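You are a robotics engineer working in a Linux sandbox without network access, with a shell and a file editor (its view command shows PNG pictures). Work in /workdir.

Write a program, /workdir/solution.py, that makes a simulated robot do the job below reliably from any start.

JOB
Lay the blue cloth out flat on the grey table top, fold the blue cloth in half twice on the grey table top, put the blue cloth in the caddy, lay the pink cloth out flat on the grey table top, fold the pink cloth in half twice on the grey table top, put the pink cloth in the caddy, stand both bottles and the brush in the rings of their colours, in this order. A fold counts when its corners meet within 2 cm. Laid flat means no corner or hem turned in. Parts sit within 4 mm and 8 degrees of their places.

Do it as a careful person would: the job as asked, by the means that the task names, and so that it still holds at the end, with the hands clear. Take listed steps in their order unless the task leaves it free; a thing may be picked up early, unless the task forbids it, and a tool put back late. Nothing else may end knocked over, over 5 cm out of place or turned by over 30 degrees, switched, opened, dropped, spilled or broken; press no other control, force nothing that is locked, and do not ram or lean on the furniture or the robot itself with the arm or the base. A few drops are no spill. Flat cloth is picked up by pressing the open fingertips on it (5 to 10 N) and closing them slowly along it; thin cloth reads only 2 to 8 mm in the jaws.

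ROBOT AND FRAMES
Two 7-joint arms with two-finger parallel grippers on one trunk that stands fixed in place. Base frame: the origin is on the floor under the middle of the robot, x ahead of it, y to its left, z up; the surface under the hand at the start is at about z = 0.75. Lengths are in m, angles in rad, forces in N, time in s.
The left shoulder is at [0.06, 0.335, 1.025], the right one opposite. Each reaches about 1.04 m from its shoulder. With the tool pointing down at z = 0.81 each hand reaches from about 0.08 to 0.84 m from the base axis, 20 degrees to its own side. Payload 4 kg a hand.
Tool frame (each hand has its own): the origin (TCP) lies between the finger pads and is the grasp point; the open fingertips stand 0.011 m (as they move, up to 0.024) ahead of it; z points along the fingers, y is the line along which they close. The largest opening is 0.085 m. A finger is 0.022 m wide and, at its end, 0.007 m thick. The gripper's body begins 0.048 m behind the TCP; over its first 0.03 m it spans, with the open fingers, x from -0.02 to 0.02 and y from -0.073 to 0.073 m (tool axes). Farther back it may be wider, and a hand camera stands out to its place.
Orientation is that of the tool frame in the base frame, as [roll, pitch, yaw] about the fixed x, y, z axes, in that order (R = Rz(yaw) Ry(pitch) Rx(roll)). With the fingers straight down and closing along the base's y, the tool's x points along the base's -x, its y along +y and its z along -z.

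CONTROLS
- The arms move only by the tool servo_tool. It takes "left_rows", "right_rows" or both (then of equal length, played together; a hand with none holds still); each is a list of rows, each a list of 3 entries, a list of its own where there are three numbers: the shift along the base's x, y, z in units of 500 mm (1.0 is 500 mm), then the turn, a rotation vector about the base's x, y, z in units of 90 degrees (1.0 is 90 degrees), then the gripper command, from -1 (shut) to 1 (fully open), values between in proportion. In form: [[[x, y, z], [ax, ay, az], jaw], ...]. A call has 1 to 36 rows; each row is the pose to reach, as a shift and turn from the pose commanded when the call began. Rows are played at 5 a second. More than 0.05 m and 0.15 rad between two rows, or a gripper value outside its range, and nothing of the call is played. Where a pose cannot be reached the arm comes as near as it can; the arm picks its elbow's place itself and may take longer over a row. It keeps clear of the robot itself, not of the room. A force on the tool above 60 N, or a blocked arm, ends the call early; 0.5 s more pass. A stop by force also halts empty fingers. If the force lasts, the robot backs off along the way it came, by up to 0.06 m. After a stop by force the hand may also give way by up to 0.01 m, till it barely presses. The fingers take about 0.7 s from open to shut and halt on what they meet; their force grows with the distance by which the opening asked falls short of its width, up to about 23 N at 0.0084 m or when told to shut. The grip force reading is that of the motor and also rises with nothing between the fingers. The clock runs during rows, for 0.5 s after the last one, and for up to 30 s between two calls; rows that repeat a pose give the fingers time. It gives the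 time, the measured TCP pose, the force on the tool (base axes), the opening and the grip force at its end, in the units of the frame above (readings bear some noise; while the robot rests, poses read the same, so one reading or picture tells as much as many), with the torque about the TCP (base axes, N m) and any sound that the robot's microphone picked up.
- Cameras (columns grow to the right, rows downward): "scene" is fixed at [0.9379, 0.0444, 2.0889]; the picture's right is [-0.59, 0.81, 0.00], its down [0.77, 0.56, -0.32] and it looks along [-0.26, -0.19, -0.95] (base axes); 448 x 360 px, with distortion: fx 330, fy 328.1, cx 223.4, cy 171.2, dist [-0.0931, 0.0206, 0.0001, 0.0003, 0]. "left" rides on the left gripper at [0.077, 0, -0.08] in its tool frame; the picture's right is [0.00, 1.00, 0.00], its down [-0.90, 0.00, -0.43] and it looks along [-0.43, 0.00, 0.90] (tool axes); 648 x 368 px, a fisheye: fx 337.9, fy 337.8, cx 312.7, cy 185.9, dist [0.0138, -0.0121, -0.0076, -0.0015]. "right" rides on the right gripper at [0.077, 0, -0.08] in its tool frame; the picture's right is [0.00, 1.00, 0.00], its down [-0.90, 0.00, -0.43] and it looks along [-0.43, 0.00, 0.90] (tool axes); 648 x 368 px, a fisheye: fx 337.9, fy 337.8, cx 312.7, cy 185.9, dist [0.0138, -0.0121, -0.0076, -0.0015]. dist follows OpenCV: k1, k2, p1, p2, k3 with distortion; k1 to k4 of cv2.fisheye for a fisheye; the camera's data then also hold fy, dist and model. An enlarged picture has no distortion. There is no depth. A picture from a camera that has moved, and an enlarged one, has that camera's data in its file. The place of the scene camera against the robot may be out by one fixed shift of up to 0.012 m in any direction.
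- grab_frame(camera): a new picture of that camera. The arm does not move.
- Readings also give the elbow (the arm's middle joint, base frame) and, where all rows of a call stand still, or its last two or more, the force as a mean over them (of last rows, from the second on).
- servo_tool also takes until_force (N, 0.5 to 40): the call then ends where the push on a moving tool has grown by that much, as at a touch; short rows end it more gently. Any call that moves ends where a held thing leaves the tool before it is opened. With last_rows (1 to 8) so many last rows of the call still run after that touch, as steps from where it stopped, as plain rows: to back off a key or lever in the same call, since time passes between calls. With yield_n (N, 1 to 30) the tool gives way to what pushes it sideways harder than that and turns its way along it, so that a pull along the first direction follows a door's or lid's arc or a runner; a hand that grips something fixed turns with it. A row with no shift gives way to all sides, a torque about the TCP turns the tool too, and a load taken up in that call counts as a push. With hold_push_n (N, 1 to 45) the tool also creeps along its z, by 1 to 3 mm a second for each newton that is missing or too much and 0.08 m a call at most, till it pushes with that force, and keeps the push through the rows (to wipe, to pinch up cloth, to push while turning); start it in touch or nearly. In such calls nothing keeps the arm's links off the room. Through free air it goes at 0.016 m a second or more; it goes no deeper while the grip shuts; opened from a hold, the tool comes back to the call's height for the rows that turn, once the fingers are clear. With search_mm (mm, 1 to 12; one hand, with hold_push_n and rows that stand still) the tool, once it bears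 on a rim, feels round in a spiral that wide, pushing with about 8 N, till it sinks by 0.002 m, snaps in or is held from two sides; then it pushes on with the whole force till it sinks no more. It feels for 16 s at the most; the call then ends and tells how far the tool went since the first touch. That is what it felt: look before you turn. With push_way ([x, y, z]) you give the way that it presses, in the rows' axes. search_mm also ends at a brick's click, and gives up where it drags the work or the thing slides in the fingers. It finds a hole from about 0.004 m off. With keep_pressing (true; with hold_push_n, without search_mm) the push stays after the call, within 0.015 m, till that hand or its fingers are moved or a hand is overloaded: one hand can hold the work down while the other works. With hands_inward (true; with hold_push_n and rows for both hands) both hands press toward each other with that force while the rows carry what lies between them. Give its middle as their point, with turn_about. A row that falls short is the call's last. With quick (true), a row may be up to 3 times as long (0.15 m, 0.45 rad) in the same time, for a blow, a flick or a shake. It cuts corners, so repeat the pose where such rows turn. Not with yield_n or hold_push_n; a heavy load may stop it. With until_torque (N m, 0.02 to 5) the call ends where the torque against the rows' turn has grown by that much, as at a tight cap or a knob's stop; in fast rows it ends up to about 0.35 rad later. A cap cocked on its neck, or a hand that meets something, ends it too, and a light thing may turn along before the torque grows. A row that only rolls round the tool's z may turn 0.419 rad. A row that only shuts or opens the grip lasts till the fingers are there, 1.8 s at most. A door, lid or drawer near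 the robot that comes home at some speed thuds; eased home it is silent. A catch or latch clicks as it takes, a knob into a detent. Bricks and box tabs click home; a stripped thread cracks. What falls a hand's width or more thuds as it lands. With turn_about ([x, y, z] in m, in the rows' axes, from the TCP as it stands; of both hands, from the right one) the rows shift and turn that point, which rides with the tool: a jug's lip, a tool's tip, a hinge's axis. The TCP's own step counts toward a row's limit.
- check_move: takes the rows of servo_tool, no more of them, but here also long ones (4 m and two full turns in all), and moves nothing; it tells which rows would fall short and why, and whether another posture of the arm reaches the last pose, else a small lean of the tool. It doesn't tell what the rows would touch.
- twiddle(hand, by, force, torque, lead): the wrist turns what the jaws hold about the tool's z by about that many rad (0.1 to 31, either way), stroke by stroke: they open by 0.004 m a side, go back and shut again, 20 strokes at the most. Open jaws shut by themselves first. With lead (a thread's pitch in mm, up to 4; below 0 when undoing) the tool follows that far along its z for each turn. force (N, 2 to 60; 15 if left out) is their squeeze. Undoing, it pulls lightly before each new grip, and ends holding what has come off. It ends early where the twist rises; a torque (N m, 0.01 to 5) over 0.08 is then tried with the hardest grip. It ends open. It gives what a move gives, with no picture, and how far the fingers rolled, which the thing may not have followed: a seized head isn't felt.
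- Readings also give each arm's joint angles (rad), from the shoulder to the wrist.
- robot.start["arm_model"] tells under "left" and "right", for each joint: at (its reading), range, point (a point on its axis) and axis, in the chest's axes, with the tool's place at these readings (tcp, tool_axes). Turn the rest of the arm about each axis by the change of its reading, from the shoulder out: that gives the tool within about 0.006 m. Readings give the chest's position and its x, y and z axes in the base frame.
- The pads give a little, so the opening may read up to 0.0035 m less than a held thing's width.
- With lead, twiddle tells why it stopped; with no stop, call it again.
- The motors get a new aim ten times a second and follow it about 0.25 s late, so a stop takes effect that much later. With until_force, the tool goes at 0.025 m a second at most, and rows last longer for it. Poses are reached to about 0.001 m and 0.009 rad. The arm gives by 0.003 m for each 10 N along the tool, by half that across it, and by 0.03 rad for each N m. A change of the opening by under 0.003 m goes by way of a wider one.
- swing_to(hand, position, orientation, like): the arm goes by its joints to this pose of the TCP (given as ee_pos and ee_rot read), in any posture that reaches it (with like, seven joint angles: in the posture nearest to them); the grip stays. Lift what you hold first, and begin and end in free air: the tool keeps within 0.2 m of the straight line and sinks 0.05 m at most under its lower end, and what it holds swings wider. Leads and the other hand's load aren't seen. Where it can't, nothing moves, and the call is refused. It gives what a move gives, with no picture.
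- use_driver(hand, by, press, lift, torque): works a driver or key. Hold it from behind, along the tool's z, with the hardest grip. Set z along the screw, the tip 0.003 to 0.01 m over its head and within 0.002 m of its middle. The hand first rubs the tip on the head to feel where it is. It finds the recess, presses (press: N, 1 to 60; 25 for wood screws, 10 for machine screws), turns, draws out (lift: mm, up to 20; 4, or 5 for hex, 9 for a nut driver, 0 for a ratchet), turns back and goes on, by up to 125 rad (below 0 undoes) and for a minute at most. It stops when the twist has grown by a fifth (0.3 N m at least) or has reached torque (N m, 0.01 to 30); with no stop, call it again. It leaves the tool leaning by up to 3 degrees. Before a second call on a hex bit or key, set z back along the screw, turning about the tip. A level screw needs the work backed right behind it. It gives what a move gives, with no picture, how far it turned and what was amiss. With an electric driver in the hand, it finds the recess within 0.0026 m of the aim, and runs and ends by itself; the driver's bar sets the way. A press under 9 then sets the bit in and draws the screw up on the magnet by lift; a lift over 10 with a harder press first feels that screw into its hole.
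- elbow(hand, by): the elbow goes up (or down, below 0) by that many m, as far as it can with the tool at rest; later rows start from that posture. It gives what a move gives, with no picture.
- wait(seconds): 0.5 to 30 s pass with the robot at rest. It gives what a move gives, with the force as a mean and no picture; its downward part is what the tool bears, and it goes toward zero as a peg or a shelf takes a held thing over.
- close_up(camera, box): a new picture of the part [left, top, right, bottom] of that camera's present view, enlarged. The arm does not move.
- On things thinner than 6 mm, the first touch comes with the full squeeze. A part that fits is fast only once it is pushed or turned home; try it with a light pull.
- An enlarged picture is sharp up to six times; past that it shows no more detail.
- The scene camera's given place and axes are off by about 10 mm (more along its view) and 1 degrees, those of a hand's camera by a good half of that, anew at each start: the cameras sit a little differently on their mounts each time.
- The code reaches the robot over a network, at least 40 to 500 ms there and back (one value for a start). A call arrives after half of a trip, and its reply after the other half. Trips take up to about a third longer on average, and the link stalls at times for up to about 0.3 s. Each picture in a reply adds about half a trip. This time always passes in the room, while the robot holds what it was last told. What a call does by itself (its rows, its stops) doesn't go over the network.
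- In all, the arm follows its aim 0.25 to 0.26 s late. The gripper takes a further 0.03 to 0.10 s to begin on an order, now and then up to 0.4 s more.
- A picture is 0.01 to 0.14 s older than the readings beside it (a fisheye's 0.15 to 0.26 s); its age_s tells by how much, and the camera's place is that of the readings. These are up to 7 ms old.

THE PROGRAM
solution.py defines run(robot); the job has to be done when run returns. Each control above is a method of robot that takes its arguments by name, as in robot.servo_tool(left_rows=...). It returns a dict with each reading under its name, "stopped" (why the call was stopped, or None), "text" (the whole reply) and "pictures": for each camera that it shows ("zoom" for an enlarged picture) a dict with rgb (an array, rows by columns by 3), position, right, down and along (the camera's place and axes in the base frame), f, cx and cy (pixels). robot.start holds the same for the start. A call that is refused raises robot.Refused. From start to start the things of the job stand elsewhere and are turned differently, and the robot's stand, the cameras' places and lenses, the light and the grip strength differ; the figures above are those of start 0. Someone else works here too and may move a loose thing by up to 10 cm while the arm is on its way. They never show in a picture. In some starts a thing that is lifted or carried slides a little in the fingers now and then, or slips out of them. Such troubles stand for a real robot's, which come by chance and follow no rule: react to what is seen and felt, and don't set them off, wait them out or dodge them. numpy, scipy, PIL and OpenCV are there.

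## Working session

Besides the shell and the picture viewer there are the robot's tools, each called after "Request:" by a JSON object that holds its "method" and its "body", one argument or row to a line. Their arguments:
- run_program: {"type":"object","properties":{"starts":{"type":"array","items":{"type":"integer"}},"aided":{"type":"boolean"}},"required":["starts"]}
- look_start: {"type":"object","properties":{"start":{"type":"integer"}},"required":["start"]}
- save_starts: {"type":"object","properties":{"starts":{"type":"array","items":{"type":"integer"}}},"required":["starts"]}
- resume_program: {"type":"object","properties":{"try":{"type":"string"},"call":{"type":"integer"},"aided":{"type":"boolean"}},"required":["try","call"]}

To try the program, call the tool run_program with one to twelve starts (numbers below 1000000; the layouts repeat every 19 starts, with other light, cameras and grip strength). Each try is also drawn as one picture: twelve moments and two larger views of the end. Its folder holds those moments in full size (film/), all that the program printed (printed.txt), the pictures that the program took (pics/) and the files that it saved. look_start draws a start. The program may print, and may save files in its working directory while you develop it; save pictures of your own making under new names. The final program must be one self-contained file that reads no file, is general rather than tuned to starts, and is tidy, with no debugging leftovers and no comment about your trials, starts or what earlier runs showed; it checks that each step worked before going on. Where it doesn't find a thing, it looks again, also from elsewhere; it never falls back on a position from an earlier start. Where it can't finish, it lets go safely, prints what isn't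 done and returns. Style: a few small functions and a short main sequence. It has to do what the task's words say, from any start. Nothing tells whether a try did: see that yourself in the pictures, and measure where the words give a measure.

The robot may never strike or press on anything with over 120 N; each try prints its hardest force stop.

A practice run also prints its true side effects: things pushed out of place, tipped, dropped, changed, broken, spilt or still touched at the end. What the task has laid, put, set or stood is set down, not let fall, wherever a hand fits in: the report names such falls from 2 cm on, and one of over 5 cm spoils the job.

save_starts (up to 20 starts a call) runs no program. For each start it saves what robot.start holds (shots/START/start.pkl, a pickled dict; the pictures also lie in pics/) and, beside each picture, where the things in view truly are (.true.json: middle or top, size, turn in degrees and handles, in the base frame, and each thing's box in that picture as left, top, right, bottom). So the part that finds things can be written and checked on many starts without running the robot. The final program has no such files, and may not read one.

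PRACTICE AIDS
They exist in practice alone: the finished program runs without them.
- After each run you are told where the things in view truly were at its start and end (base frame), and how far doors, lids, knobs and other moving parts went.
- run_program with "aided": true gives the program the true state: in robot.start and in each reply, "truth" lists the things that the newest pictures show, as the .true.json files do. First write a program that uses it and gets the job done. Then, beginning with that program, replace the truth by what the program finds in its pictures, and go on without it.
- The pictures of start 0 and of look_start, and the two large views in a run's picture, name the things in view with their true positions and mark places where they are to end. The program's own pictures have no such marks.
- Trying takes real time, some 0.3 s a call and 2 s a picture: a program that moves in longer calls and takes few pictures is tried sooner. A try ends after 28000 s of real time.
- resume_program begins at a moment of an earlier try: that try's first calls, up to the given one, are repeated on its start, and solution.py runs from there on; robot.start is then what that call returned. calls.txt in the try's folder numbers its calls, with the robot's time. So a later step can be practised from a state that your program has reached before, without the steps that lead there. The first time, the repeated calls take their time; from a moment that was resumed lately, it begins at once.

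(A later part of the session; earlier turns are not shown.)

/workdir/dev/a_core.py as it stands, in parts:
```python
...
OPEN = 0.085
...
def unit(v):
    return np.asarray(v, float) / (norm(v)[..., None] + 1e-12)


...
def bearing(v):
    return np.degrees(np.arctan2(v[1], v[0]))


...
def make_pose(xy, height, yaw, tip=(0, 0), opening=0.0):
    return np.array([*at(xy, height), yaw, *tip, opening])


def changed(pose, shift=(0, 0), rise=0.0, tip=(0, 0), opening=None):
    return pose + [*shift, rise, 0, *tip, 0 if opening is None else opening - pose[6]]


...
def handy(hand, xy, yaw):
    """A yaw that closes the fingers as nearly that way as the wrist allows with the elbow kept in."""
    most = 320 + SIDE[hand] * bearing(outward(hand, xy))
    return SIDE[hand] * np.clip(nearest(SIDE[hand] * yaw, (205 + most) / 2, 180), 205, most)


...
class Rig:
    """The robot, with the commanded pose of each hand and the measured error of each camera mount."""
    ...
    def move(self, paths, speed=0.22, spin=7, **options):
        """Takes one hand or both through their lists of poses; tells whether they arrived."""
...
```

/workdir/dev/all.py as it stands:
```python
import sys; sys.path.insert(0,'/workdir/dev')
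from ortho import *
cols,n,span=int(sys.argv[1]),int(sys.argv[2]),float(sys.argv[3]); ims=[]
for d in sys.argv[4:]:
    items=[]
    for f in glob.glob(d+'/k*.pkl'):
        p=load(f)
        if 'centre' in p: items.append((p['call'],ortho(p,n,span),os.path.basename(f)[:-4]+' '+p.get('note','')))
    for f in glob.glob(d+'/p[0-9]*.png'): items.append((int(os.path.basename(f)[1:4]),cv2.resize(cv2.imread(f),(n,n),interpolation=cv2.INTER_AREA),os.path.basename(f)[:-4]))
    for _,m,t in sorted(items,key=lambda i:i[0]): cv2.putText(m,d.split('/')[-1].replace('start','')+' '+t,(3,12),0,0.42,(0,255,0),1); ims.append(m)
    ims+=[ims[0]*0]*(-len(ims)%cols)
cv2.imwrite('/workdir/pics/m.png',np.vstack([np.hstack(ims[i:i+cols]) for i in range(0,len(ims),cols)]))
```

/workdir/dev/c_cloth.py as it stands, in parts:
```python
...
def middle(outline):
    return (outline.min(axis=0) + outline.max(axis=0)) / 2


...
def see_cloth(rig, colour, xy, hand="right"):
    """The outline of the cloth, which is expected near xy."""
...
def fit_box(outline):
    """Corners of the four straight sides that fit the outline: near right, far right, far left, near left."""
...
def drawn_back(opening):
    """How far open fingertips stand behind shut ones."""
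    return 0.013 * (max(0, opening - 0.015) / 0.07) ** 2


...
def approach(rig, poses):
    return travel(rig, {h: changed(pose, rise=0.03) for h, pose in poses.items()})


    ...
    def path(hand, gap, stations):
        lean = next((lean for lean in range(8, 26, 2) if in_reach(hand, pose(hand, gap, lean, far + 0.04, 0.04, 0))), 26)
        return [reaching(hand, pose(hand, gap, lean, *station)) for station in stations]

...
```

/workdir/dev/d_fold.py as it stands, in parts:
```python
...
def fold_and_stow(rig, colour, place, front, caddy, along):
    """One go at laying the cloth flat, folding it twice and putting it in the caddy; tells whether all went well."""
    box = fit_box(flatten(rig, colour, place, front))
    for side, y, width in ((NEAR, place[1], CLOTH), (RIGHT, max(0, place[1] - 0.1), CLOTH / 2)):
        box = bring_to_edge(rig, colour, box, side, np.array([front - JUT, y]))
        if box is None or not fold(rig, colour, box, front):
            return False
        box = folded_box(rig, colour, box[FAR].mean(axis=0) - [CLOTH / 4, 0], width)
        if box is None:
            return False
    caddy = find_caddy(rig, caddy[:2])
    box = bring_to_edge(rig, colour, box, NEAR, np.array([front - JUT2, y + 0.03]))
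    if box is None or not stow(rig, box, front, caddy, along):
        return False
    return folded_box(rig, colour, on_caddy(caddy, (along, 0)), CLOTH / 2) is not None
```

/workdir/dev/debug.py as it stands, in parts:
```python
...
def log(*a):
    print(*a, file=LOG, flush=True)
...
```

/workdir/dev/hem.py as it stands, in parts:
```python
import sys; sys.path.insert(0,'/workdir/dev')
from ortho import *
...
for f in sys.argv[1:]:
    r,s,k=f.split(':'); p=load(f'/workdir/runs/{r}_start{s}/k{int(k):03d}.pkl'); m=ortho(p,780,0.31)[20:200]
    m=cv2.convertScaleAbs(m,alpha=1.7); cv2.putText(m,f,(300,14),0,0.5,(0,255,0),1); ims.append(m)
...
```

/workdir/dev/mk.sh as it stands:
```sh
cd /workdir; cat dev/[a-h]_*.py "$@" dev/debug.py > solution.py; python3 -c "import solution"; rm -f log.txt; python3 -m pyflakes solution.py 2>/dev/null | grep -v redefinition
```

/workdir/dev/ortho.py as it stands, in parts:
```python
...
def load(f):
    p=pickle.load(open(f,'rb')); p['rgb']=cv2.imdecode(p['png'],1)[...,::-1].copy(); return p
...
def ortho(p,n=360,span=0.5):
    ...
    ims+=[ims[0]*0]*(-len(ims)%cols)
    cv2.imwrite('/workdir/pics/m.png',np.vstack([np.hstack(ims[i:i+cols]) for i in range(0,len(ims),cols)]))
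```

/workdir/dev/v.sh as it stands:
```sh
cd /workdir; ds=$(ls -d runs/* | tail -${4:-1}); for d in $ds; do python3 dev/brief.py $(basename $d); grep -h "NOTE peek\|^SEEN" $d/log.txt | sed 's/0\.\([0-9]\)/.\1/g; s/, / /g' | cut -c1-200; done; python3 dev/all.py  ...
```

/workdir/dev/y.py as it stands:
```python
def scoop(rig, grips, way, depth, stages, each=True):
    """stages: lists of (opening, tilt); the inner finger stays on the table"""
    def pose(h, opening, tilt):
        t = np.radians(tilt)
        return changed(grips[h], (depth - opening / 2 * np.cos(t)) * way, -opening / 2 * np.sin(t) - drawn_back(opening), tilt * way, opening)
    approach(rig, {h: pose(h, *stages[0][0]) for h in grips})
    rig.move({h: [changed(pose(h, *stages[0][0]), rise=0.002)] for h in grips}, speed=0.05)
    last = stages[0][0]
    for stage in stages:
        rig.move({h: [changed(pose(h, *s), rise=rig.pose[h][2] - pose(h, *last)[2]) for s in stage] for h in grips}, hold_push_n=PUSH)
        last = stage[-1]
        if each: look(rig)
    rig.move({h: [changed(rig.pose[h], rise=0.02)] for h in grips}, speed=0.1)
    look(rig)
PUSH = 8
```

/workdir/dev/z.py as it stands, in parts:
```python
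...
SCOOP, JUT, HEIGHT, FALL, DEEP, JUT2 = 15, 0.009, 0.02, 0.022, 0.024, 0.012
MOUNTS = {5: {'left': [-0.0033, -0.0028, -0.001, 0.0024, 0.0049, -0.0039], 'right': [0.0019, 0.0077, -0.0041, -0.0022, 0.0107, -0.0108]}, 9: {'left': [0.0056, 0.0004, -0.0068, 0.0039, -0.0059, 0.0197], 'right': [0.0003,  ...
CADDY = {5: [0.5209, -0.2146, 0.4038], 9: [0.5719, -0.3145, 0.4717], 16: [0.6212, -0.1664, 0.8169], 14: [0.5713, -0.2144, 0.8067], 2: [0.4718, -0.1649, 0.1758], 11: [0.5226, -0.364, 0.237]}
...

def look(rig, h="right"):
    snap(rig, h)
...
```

```bash
cd /workdir; sed -i 's/not fold(rig, colour, box, front)/not fold(rig, box, front)/' dev/d_fold.py; cat > dev/pick.py <<'E'
import sys; sys.path.insert(0,'/workdir/dev')
from ortho import *
cols,n,span,r=int(sys.argv[1]),int(sys.argv[2]),float(sys.argv[3]),sys.argv[4]; ims=[]
for f in sys.argv[5:]:
    s,ks=f.split(':')
    for k in ks.split(','):
        if k[0]=='p': m=cv2.resize(cv2.imread(glob.glob(f'/workdir/runs/{r}_start{s}/p{int(k[1:]):03d}*.png')[0]),(n,n),interpolation=cv2.INTER_AREA); t=''
        else: p=load(f'/workdir/runs/{r}_start{s}/k{int(k):03d}.pkl'); m=ortho(p,n,span); t=p.get('note','')
        m=cv2.convertScaleAbs(m,alpha=min(2,135/m.mean())); cv2.putText(m,f'{s}:{k} {t}',(n//4,12),0,0.42,(0,90,0),1); ims.append(m)
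ims+=[ims[0]*0]*(-len(ims)%cols)
cv2.imwrite('/workdir/pics/m.png',np.vstack([np.hstack(ims[i:i+cols]) for i in range(0,len(ims),cols)]))
E
python3 dev/pick.py 7 250 0.33 065 11:15,16,17,18,19,20,21 3:21,22,23,24,25,26 9:12 9:14,16,17,18 4:16,18,19 8:15,16,17,18,19,21,22 14:17,18,19 6:16,17,21,24; grep -A1 -E "#(7|8) t" runs/065_start16/log.txt | cut -c1-330
```

```text
   #7 t=13 w13 travel right 0.210 0.000 0.774 -270 0 0 0.000 miss 32 w 0.0001 F [-0.4, -0.2, -0.4] q 1.9 1.6 2.1 2.1 -1.3 2.0 -1.3 elb 0.07 NOTOK 
   #7 t=13 w13 travel left 0.520 0.345 1.010 250 0 0 0.085 miss 1 w 0.0852 F [-0.1, 0.3, -0.4] q 0.7 0.6 1.3 1.5 -0.6 1.5 -0.6 elb 0.18 NOTOK 
     TEXT right hand out of reach, approached as far as the arm can: row 15 (row 15: the arm would meet the robot's body; short by 0.032 m and 0.0 rad) | left joints allow a turn about the tool's z of: [4.189, -2.793] | right joints allow a turn about the tool's z of: [1.745, 0.0]
   #8 t=14 w14 feel_front right 0.510 0.000 0.744 -270 0 0 0.000 miss 307 w 0.0001 F [0.2, 0.9, -0.1] q 1.9 1.6 2.1 2.1 -1.3 2.0 -1.3 elb 0.07 NOTOK 
   #9 t=15 w15 feel_front right 0.209 -0.001 0.806 -270 0 0 0.000 miss 4 w 0.0001 F [0.0, 0.3, 0.4] q 1.9 1.6 2.1 2.1 -1.3 2.0 -1.3 elb 0.07  
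```

View /workdir/pics/m.png

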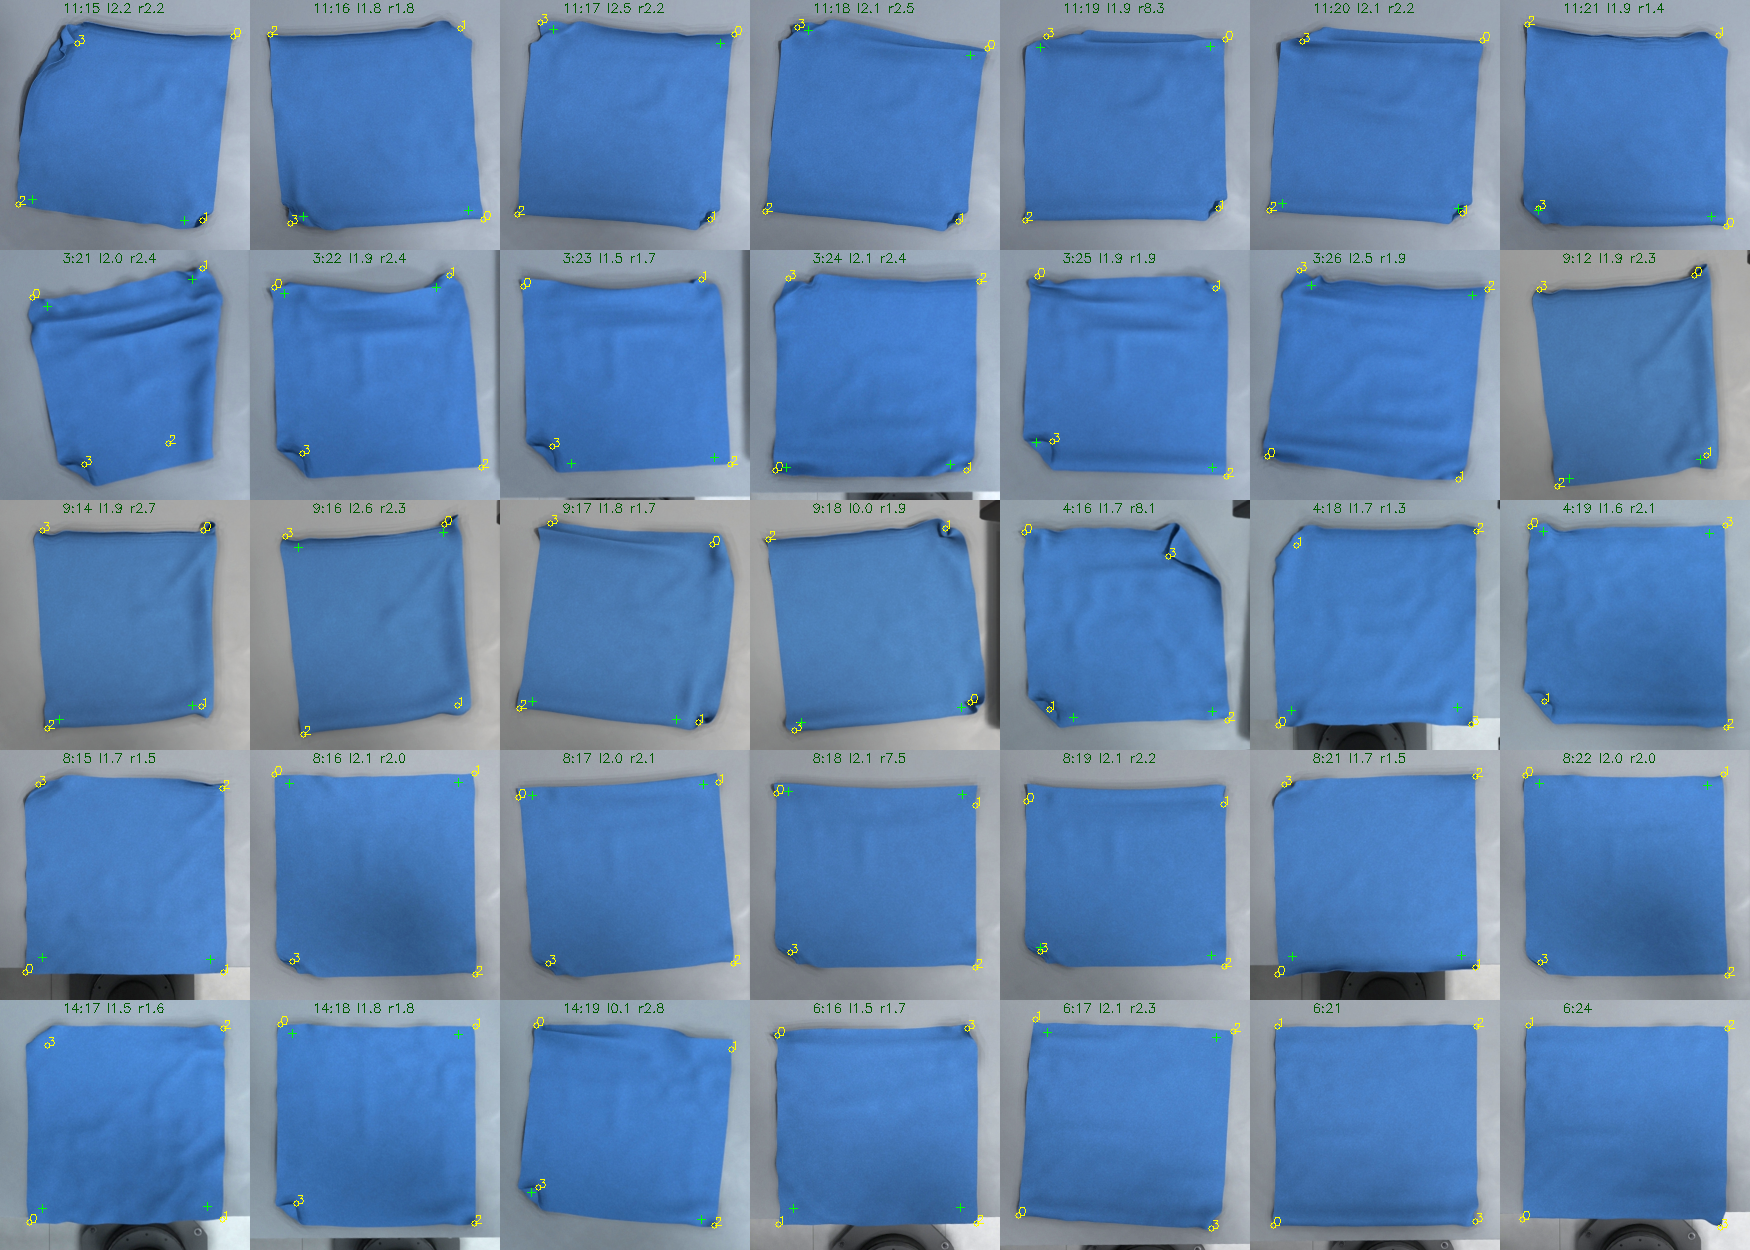

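```bash
cd /workdir; python3 - <<'E'
s=open('dev/z.py').read()
i=s.index('MOUNTS = '); j=s.index('def look')
s=s[:i]+s[j:]
open('dev/z.py','w').write(s)
E
cat > dev/res.py <<'E'
# usage: res.py run_dir colour -> writes dev/y.py with begin()
import sys,re
L=open(f'/workdir/runs/{sys.argv[1]}/log.txt').read()
b=re.search(r'^BEGIN (\[.*?\]) (\[.*?\]) (\S+)',L,re.M); m=re.findall(r'^MOUNT (.*)',L,re.M)[-1].replace('right','"right"')
open('/workdir/dev/y.py','w').write(f'''
def begin(robot):
    global COLOUR
    COLOUR = "{sys.argv[2]}"
    rig = Rig(robot); rig.mount = {{h: np.array(m) for h, m in {m}.items()}}; rig.between = {b[2]}[1]
    return rig, COLOUR, np.array({b[2]}), {b[3]}, np.array({b[1]})
''')
E
python3 dev/res.py 065_start14 blue
cat > dev/x.py <<'E'
def run(robot):
    rig, colour, place, front, caddy = begin(robot)
    box = fit_box(see_cloth(rig, colour, place))
    corner = box[3]; way = unit(corner - box.mean(axis=0)); h = "left"; yaw = handy(h, corner, bearing(way) + 90)
    P = lambda d, z: make_pose(corner + d * way, z, yaw)
    approach(rig, {h: P(-0.07, 0.003)})
    rig.move({h: [P(-0.07, 0.003)]}, speed=0.05); look(rig, h)
    rig.move({h: [P(-0.025, 0.003)]}, speed=0.05); look(rig, h)
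    rig.move({h: [P(-0.008, 0.003)]}, speed=0.05); look(rig, h)
    rig.move({h: [P(0.02, 0.003)]}, speed=0.05); look(rig, h)
    rig.move({h: [P(0.02, 0.03), P(-0.07, 0.03), P(-0.07, 0.003), P(-0.012, 0.003)]}, speed=0.08)
    rig.move({h: [P(-0.012, 0.003)] * 15}, hold_push_n=12); look(rig, h)
    rig.move({h: [P(-0.012, 0.004), P(0.02, 0.004)]}, speed=0.05); look(rig, h)
    see_cloth(rig, colour, place)
E
sh dev/mk.sh dev/z.py dev/y.py dev/x.py
```

```text
(no output)
```

Request:
{"method": "resume_program", "body": {
  "try": "065_start14",
  "call": 109,
  "aided": true
}}

```text
start 14: the program ran to its end; ended at 273 s after 21 calls; force stops 0; side effects: none; picture: runs/066_start14/film.png
truly, at the start (base frame, m): blue cloth middle [0.448, 0.39, 0.767], its own corners [[0.469, 0.42, 0.75], [0.461, 0.337, 0.761], [0.494, 0.379, 0.771], [0.503, 0.508, 0.751]], 30% lying open; grey table top top [0.75, 0.05, 0.75], turned 90.0 degrees; caddy top [0.572, -0.215, 0.754], turned -90.0 degrees; pink cloth middle [0.718, 0.288, 0.767], its own corners [[0.655, 0.356, 0.751], [0.69, 0.27, 0.751], [0.825, 0.217, 0.751], [0.811, 0.322, 0.754]], 24% lying open; spray bottle middle [0.409, -0.465, 0.81], turned 55.0 degrees; polish bottle middle [0.475, -0.488, 0.795], turned -49.0 degrees; dusting brush middle [0.533, -0.412, 0.798], turned 164.0 degrees; panel caddy middle [0.572, -0.238, 0.77], turned -90.0 degrees
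truly, at the end (base frame, m): blue cloth middle [0.478, 0.098, 0.751], its own corners [[0.61, 0.229, 0.753], [0.612, -0.029, 0.751], [0.354, -0.033, 0.759], [0.35, 0.224, 0.768]], 98% lying open; grey table top top [0.75, 0.05, 0.75], turned 90.0 degrees; caddy top [0.572, -0.215, 0.754], turned -90.0 degrees; pink cloth middle [0.72, 0.489, 0.765], its own corners [[0.739, 0.53, 0.755], [0.65, 0.443, 0.751], [0.732, 0.39, 0.751], [0.758, 0.493, 0.752]], 25% lying open; spray bottle middle [0.409, -0.465, 0.81], turned 55.0 degrees; polish bottle middle [0.475, -0.488, 0.795], turned -49.0 degrees; dusting brush middle [0.533, -0.412, 0.798], turned 164.0 degrees; panel caddy middle [0.572, -0.238, 0.77], turned -90.0 degrees
```

```bash
cd /workdir; sh dev/v.sh 4 280 0.32
```

```text
066_start14 
  blue t=247 #3:100{98 z9} Sr 1#21:100{98 z18}
SEEN k000 #3 t=247 blue cover 1.00 [[262 259 262 261] [4 3 1 21] 15] [[.634 .204 .753] [.632 -.054 .751] [.372 -.052 .759] [.398 .183 .758]] .98 .759
NOTE peek #6 [[[.634 .204 .753] [.632 -.054 .751] [.372 -.052 .759] [.398 .183 .758]]] [.419 .16 .753]
NOTE peek #8 [[[.634 .204 .753] [.632 -.054 .751] [.372 -.052 .759] [.376 .2 .767]]] [.388 .191 .753]
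NOTE peek #10 [[[.634 .204 .753] [.632 -.054 .751] [.372 -.052 .759] [.369 .208 .752]]] [.374 .203 .753]
NOTE peek #12 [[[.634 .204 .753] [.632 -.054 .751] [.372 -.052 .759] [.378 .201 .77]]] [.354 .224 .754]
NOTE peek #15 [[[.631 .206 .753] [.63 -.052 .751] [.371 -.052 .759] [.366 .209 .751]]] [.378 .2 .751]
NOTE peek #17 [[[.611 .228 .753] [.613 -.031 .751] [.355 -.034 .759] [.344 .229 .751]]] [.356 .22 .751]
SEEN k001 #21 t=272 blue cover 1.01 [[260 260 263 265] [4 2 1 2] 3] [[.61 .229 .753] [.612 -.029 .751] [.354 -.033 .759] [.35 .224 .768]] .98 .768
```

View /workdir/pics/m.png

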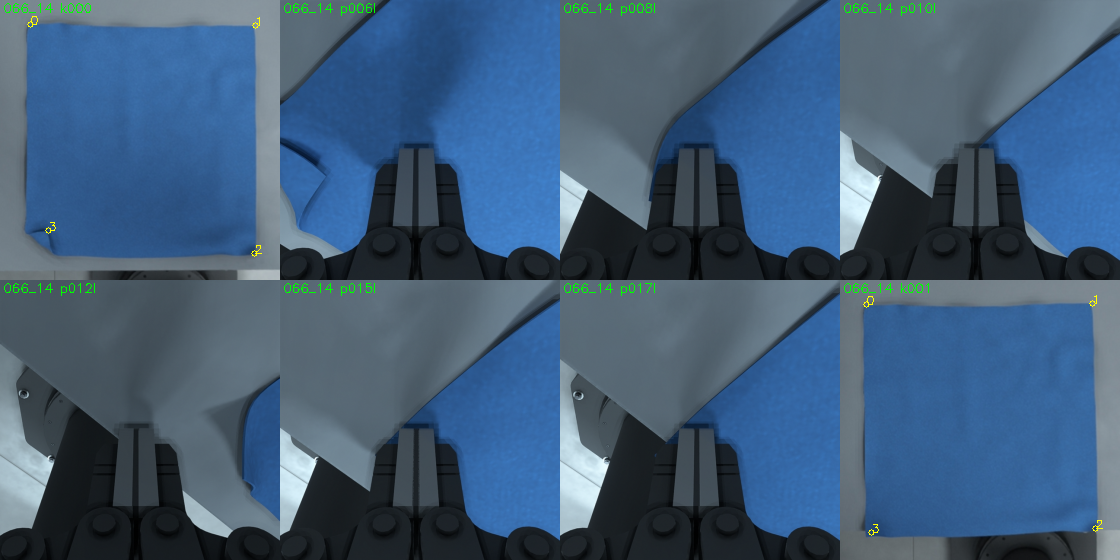

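```bash
cd /workdir; grep -E "^SEEN k02[1-4]|slide left" runs/065_start6/log.txt | tail -13 | sed 's/0\.\([0-9]\)/.\1/g; s/, / /g' | cut -c1-175 | grep -v "\.7[78]. 27"; cat > dev/x.py <<'E'
def run(robot):
    rig, colour, place, front, caddy = begin(robot)
    xy = np.array([0.503, 0.075]); h = "right"
    for a, b, shift in ((-90, -270, (0.02, 0)), (-180, -90, (-0.05, 0))):
        start = make_pose(xy, 0.003 - drawn_back(OPEN), a, opening=OPEN); end = start + [0, 0, 0, b - a, 0, 0, 0]
        approach(rig, {h: start}); rig.move({h: [start]}, speed=0.05)
        rig.move({h: [start, end, changed(end, shift)]}, speed=0.05, hold_push_n=4)
        rig.move({h: [changed(rig.pose[h], rise=0.03)]}, speed=0.1)
        xy = middle(see_cloth(rig, colour, place))
E
sh dev/mk.sh dev/z.py dev/y.py dev/x.py
```

```text
SEEN k021 #145 t=363 blue cover 1.03 [[263 264 261 264] [2 3 1 1] 3] [[.421 .172 .751] [.684 .167 .753] [.684 -.095 .751] [.426 -.094 .758]] 1.0 .759
   #147 t=368 w651 slide left .485 .150 .744 270 0 -2 .075 miss 1 w .0753 F [-.3 .4 .2] q .7 .8 .4 1.8 -.6 .7 -1.4 elb .16  
   #148 t=370 w654 slide left .457 .148 .744 270 -0 -2 .075 miss 3 w .0764 F [.7 .2 3.7] q .7 .7 .4 1.9 -.6 .6 -1.4 elb .15  
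SEEN k022 #152 t=376 blue cover 1.02 [[258 265 259 265] [3 3 0 1] 5] [[.394 .17 .747] [.657 .163 .753] [.655 -.1 .751] [.393 -.092 .759]] .97 .759
   #154 t=381 w662 slide left .460 .148 .744 270 0 -2 .075 miss 1 w .0752 F [-.1 .2 .5] q .7 .7 .4 1.9 -.6 .6 -1.5 elb .15  
   #155 t=383 w664 slide left .457 .148 .744 270 -0 -2 .075 miss 3 w .0761 F [1.0 .7 4.9] q .7 .7 .4 1.9 -.6 .6 -1.5 elb .15  
SEEN k023 #159 t=388 blue cover 1.00 [[253 265 253 265] [2 3 0 1] 9] [[.393 .17 .743] [.655 .161 .753] [.65 -.101 .751] [.387 -.09 .755]] .98 .755
   #161 t=394 w672 slide left .463 .148 .744 270 -0 -2 .075 miss 1 w .0751 F [-.4 .3 -.2] q .7 .7 .4 1.9 -.6 .6 -1.5 elb .15  
   #162 t=395 w675 slide left .457 .148 .744 270 -0 -2 .075 miss 2 w .0755 F [.4 .5 4.2] q .7 .7 .4 1.9 -.6 .6 -1.5 elb .15  
SEEN k024 #166 t=401 blue cover .99 [[254 265 251 265] [4 3 1 2] 8] [[.393 .17 .738] [.649 .162 .753] [.645 -.1 .751] [.382 -.092 .752]] .96 .755
```

Request:
{"method": "resume_program", "body": {
  "try": "065_start14",
  "call": 109,
  "aided": true
}}

```text
start 14: the program ran to its end; ended at 273 s after 14 calls; force stops 0; side effects: none; picture: runs/067_start14/film.png
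truly, at the start (base frame, m): blue cloth middle [0.448, 0.39, 0.767], its own corners [[0.469, 0.42, 0.75], [0.461, 0.337, 0.761], [0.494, 0.379, 0.771], [0.503, 0.508, 0.751]], 30% lying open; grey table top top [0.75, 0.05, 0.75], turned 90.0 degrees; caddy top [0.572, -0.215, 0.754], turned -90.0 degrees; pink cloth middle [0.718, 0.288, 0.767], its own corners [[0.655, 0.356, 0.751], [0.69, 0.27, 0.751], [0.825, 0.217, 0.751], [0.811, 0.322, 0.754]], 24% lying open; spray bottle middle [0.409, -0.465, 0.81], turned 55.0 degrees; polish bottle middle [0.475, -0.488, 0.795], turned -49.0 degrees; dusting brush middle [0.533, -0.412, 0.798], turned 164.0 degrees; panel caddy middle [0.572, -0.238, 0.77], turned -90.0 degrees
truly, at the end (base frame, m): blue cloth middle [0.483, 0.077, 0.753], its own corners [[0.608, -0.041, 0.752], [0.347, -0.041, 0.75], [0.376, 0.217, 0.759], [0.599, 0.139, 0.758]], 88% lying open; grey table top top [0.75, 0.05, 0.75], turned 90.0 degrees; caddy top [0.572, -0.215, 0.754], turned -90.0 degrees; pink cloth middle [0.72, 0.489, 0.765], its own corners [[0.739, 0.53, 0.755], [0.65, 0.443, 0.751], [0.732, 0.39, 0.751], [0.758, 0.493, 0.752]], 25% lying open; spray bottle middle [0.409, -0.465, 0.81], turned 55.0 degrees; polish bottle middle [0.475, -0.488, 0.795], turned -49.0 degrees; dusting brush middle [0.533, -0.412, 0.798], turned 164.0 degrees; panel caddy middle [0.572, -0.238, 0.77], turned -90.0 degrees
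```

```bash
cd /workdir; sh dev/v.sh 2 300 0.34
```

```text
067_start14 
  blue t=260 #7:98{96 z9} 1#14:90
SEEN k000 #7 t=260 blue cover .98 [[258 264 258 255] [1 21 5 2] 14] [[.409 -.065 .753] [.379 .187 .751] [.632 .218 .759] [.637 -.019 .758]] .96 .759
SEEN k001 #14 t=273 blue cover .90 [[265 213 249 264] [10 4 13 8] 12] [[.608 -.041 .752] [.347 -.041 .75] [.376 .217 .759] [.599 .139 .758]] .88 .766
```

View /workdir/pics/m.png

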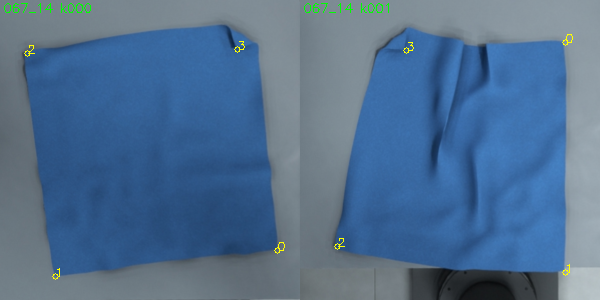

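```bash
cd /workdir; python3 dev/pick.py 6 240 0.36 065 8:12,13,14 14:12,14,15 3:18,19,20 11:13,14 4:12 4:13,14,15 6:12,13,14
```

```text
(no output)
```

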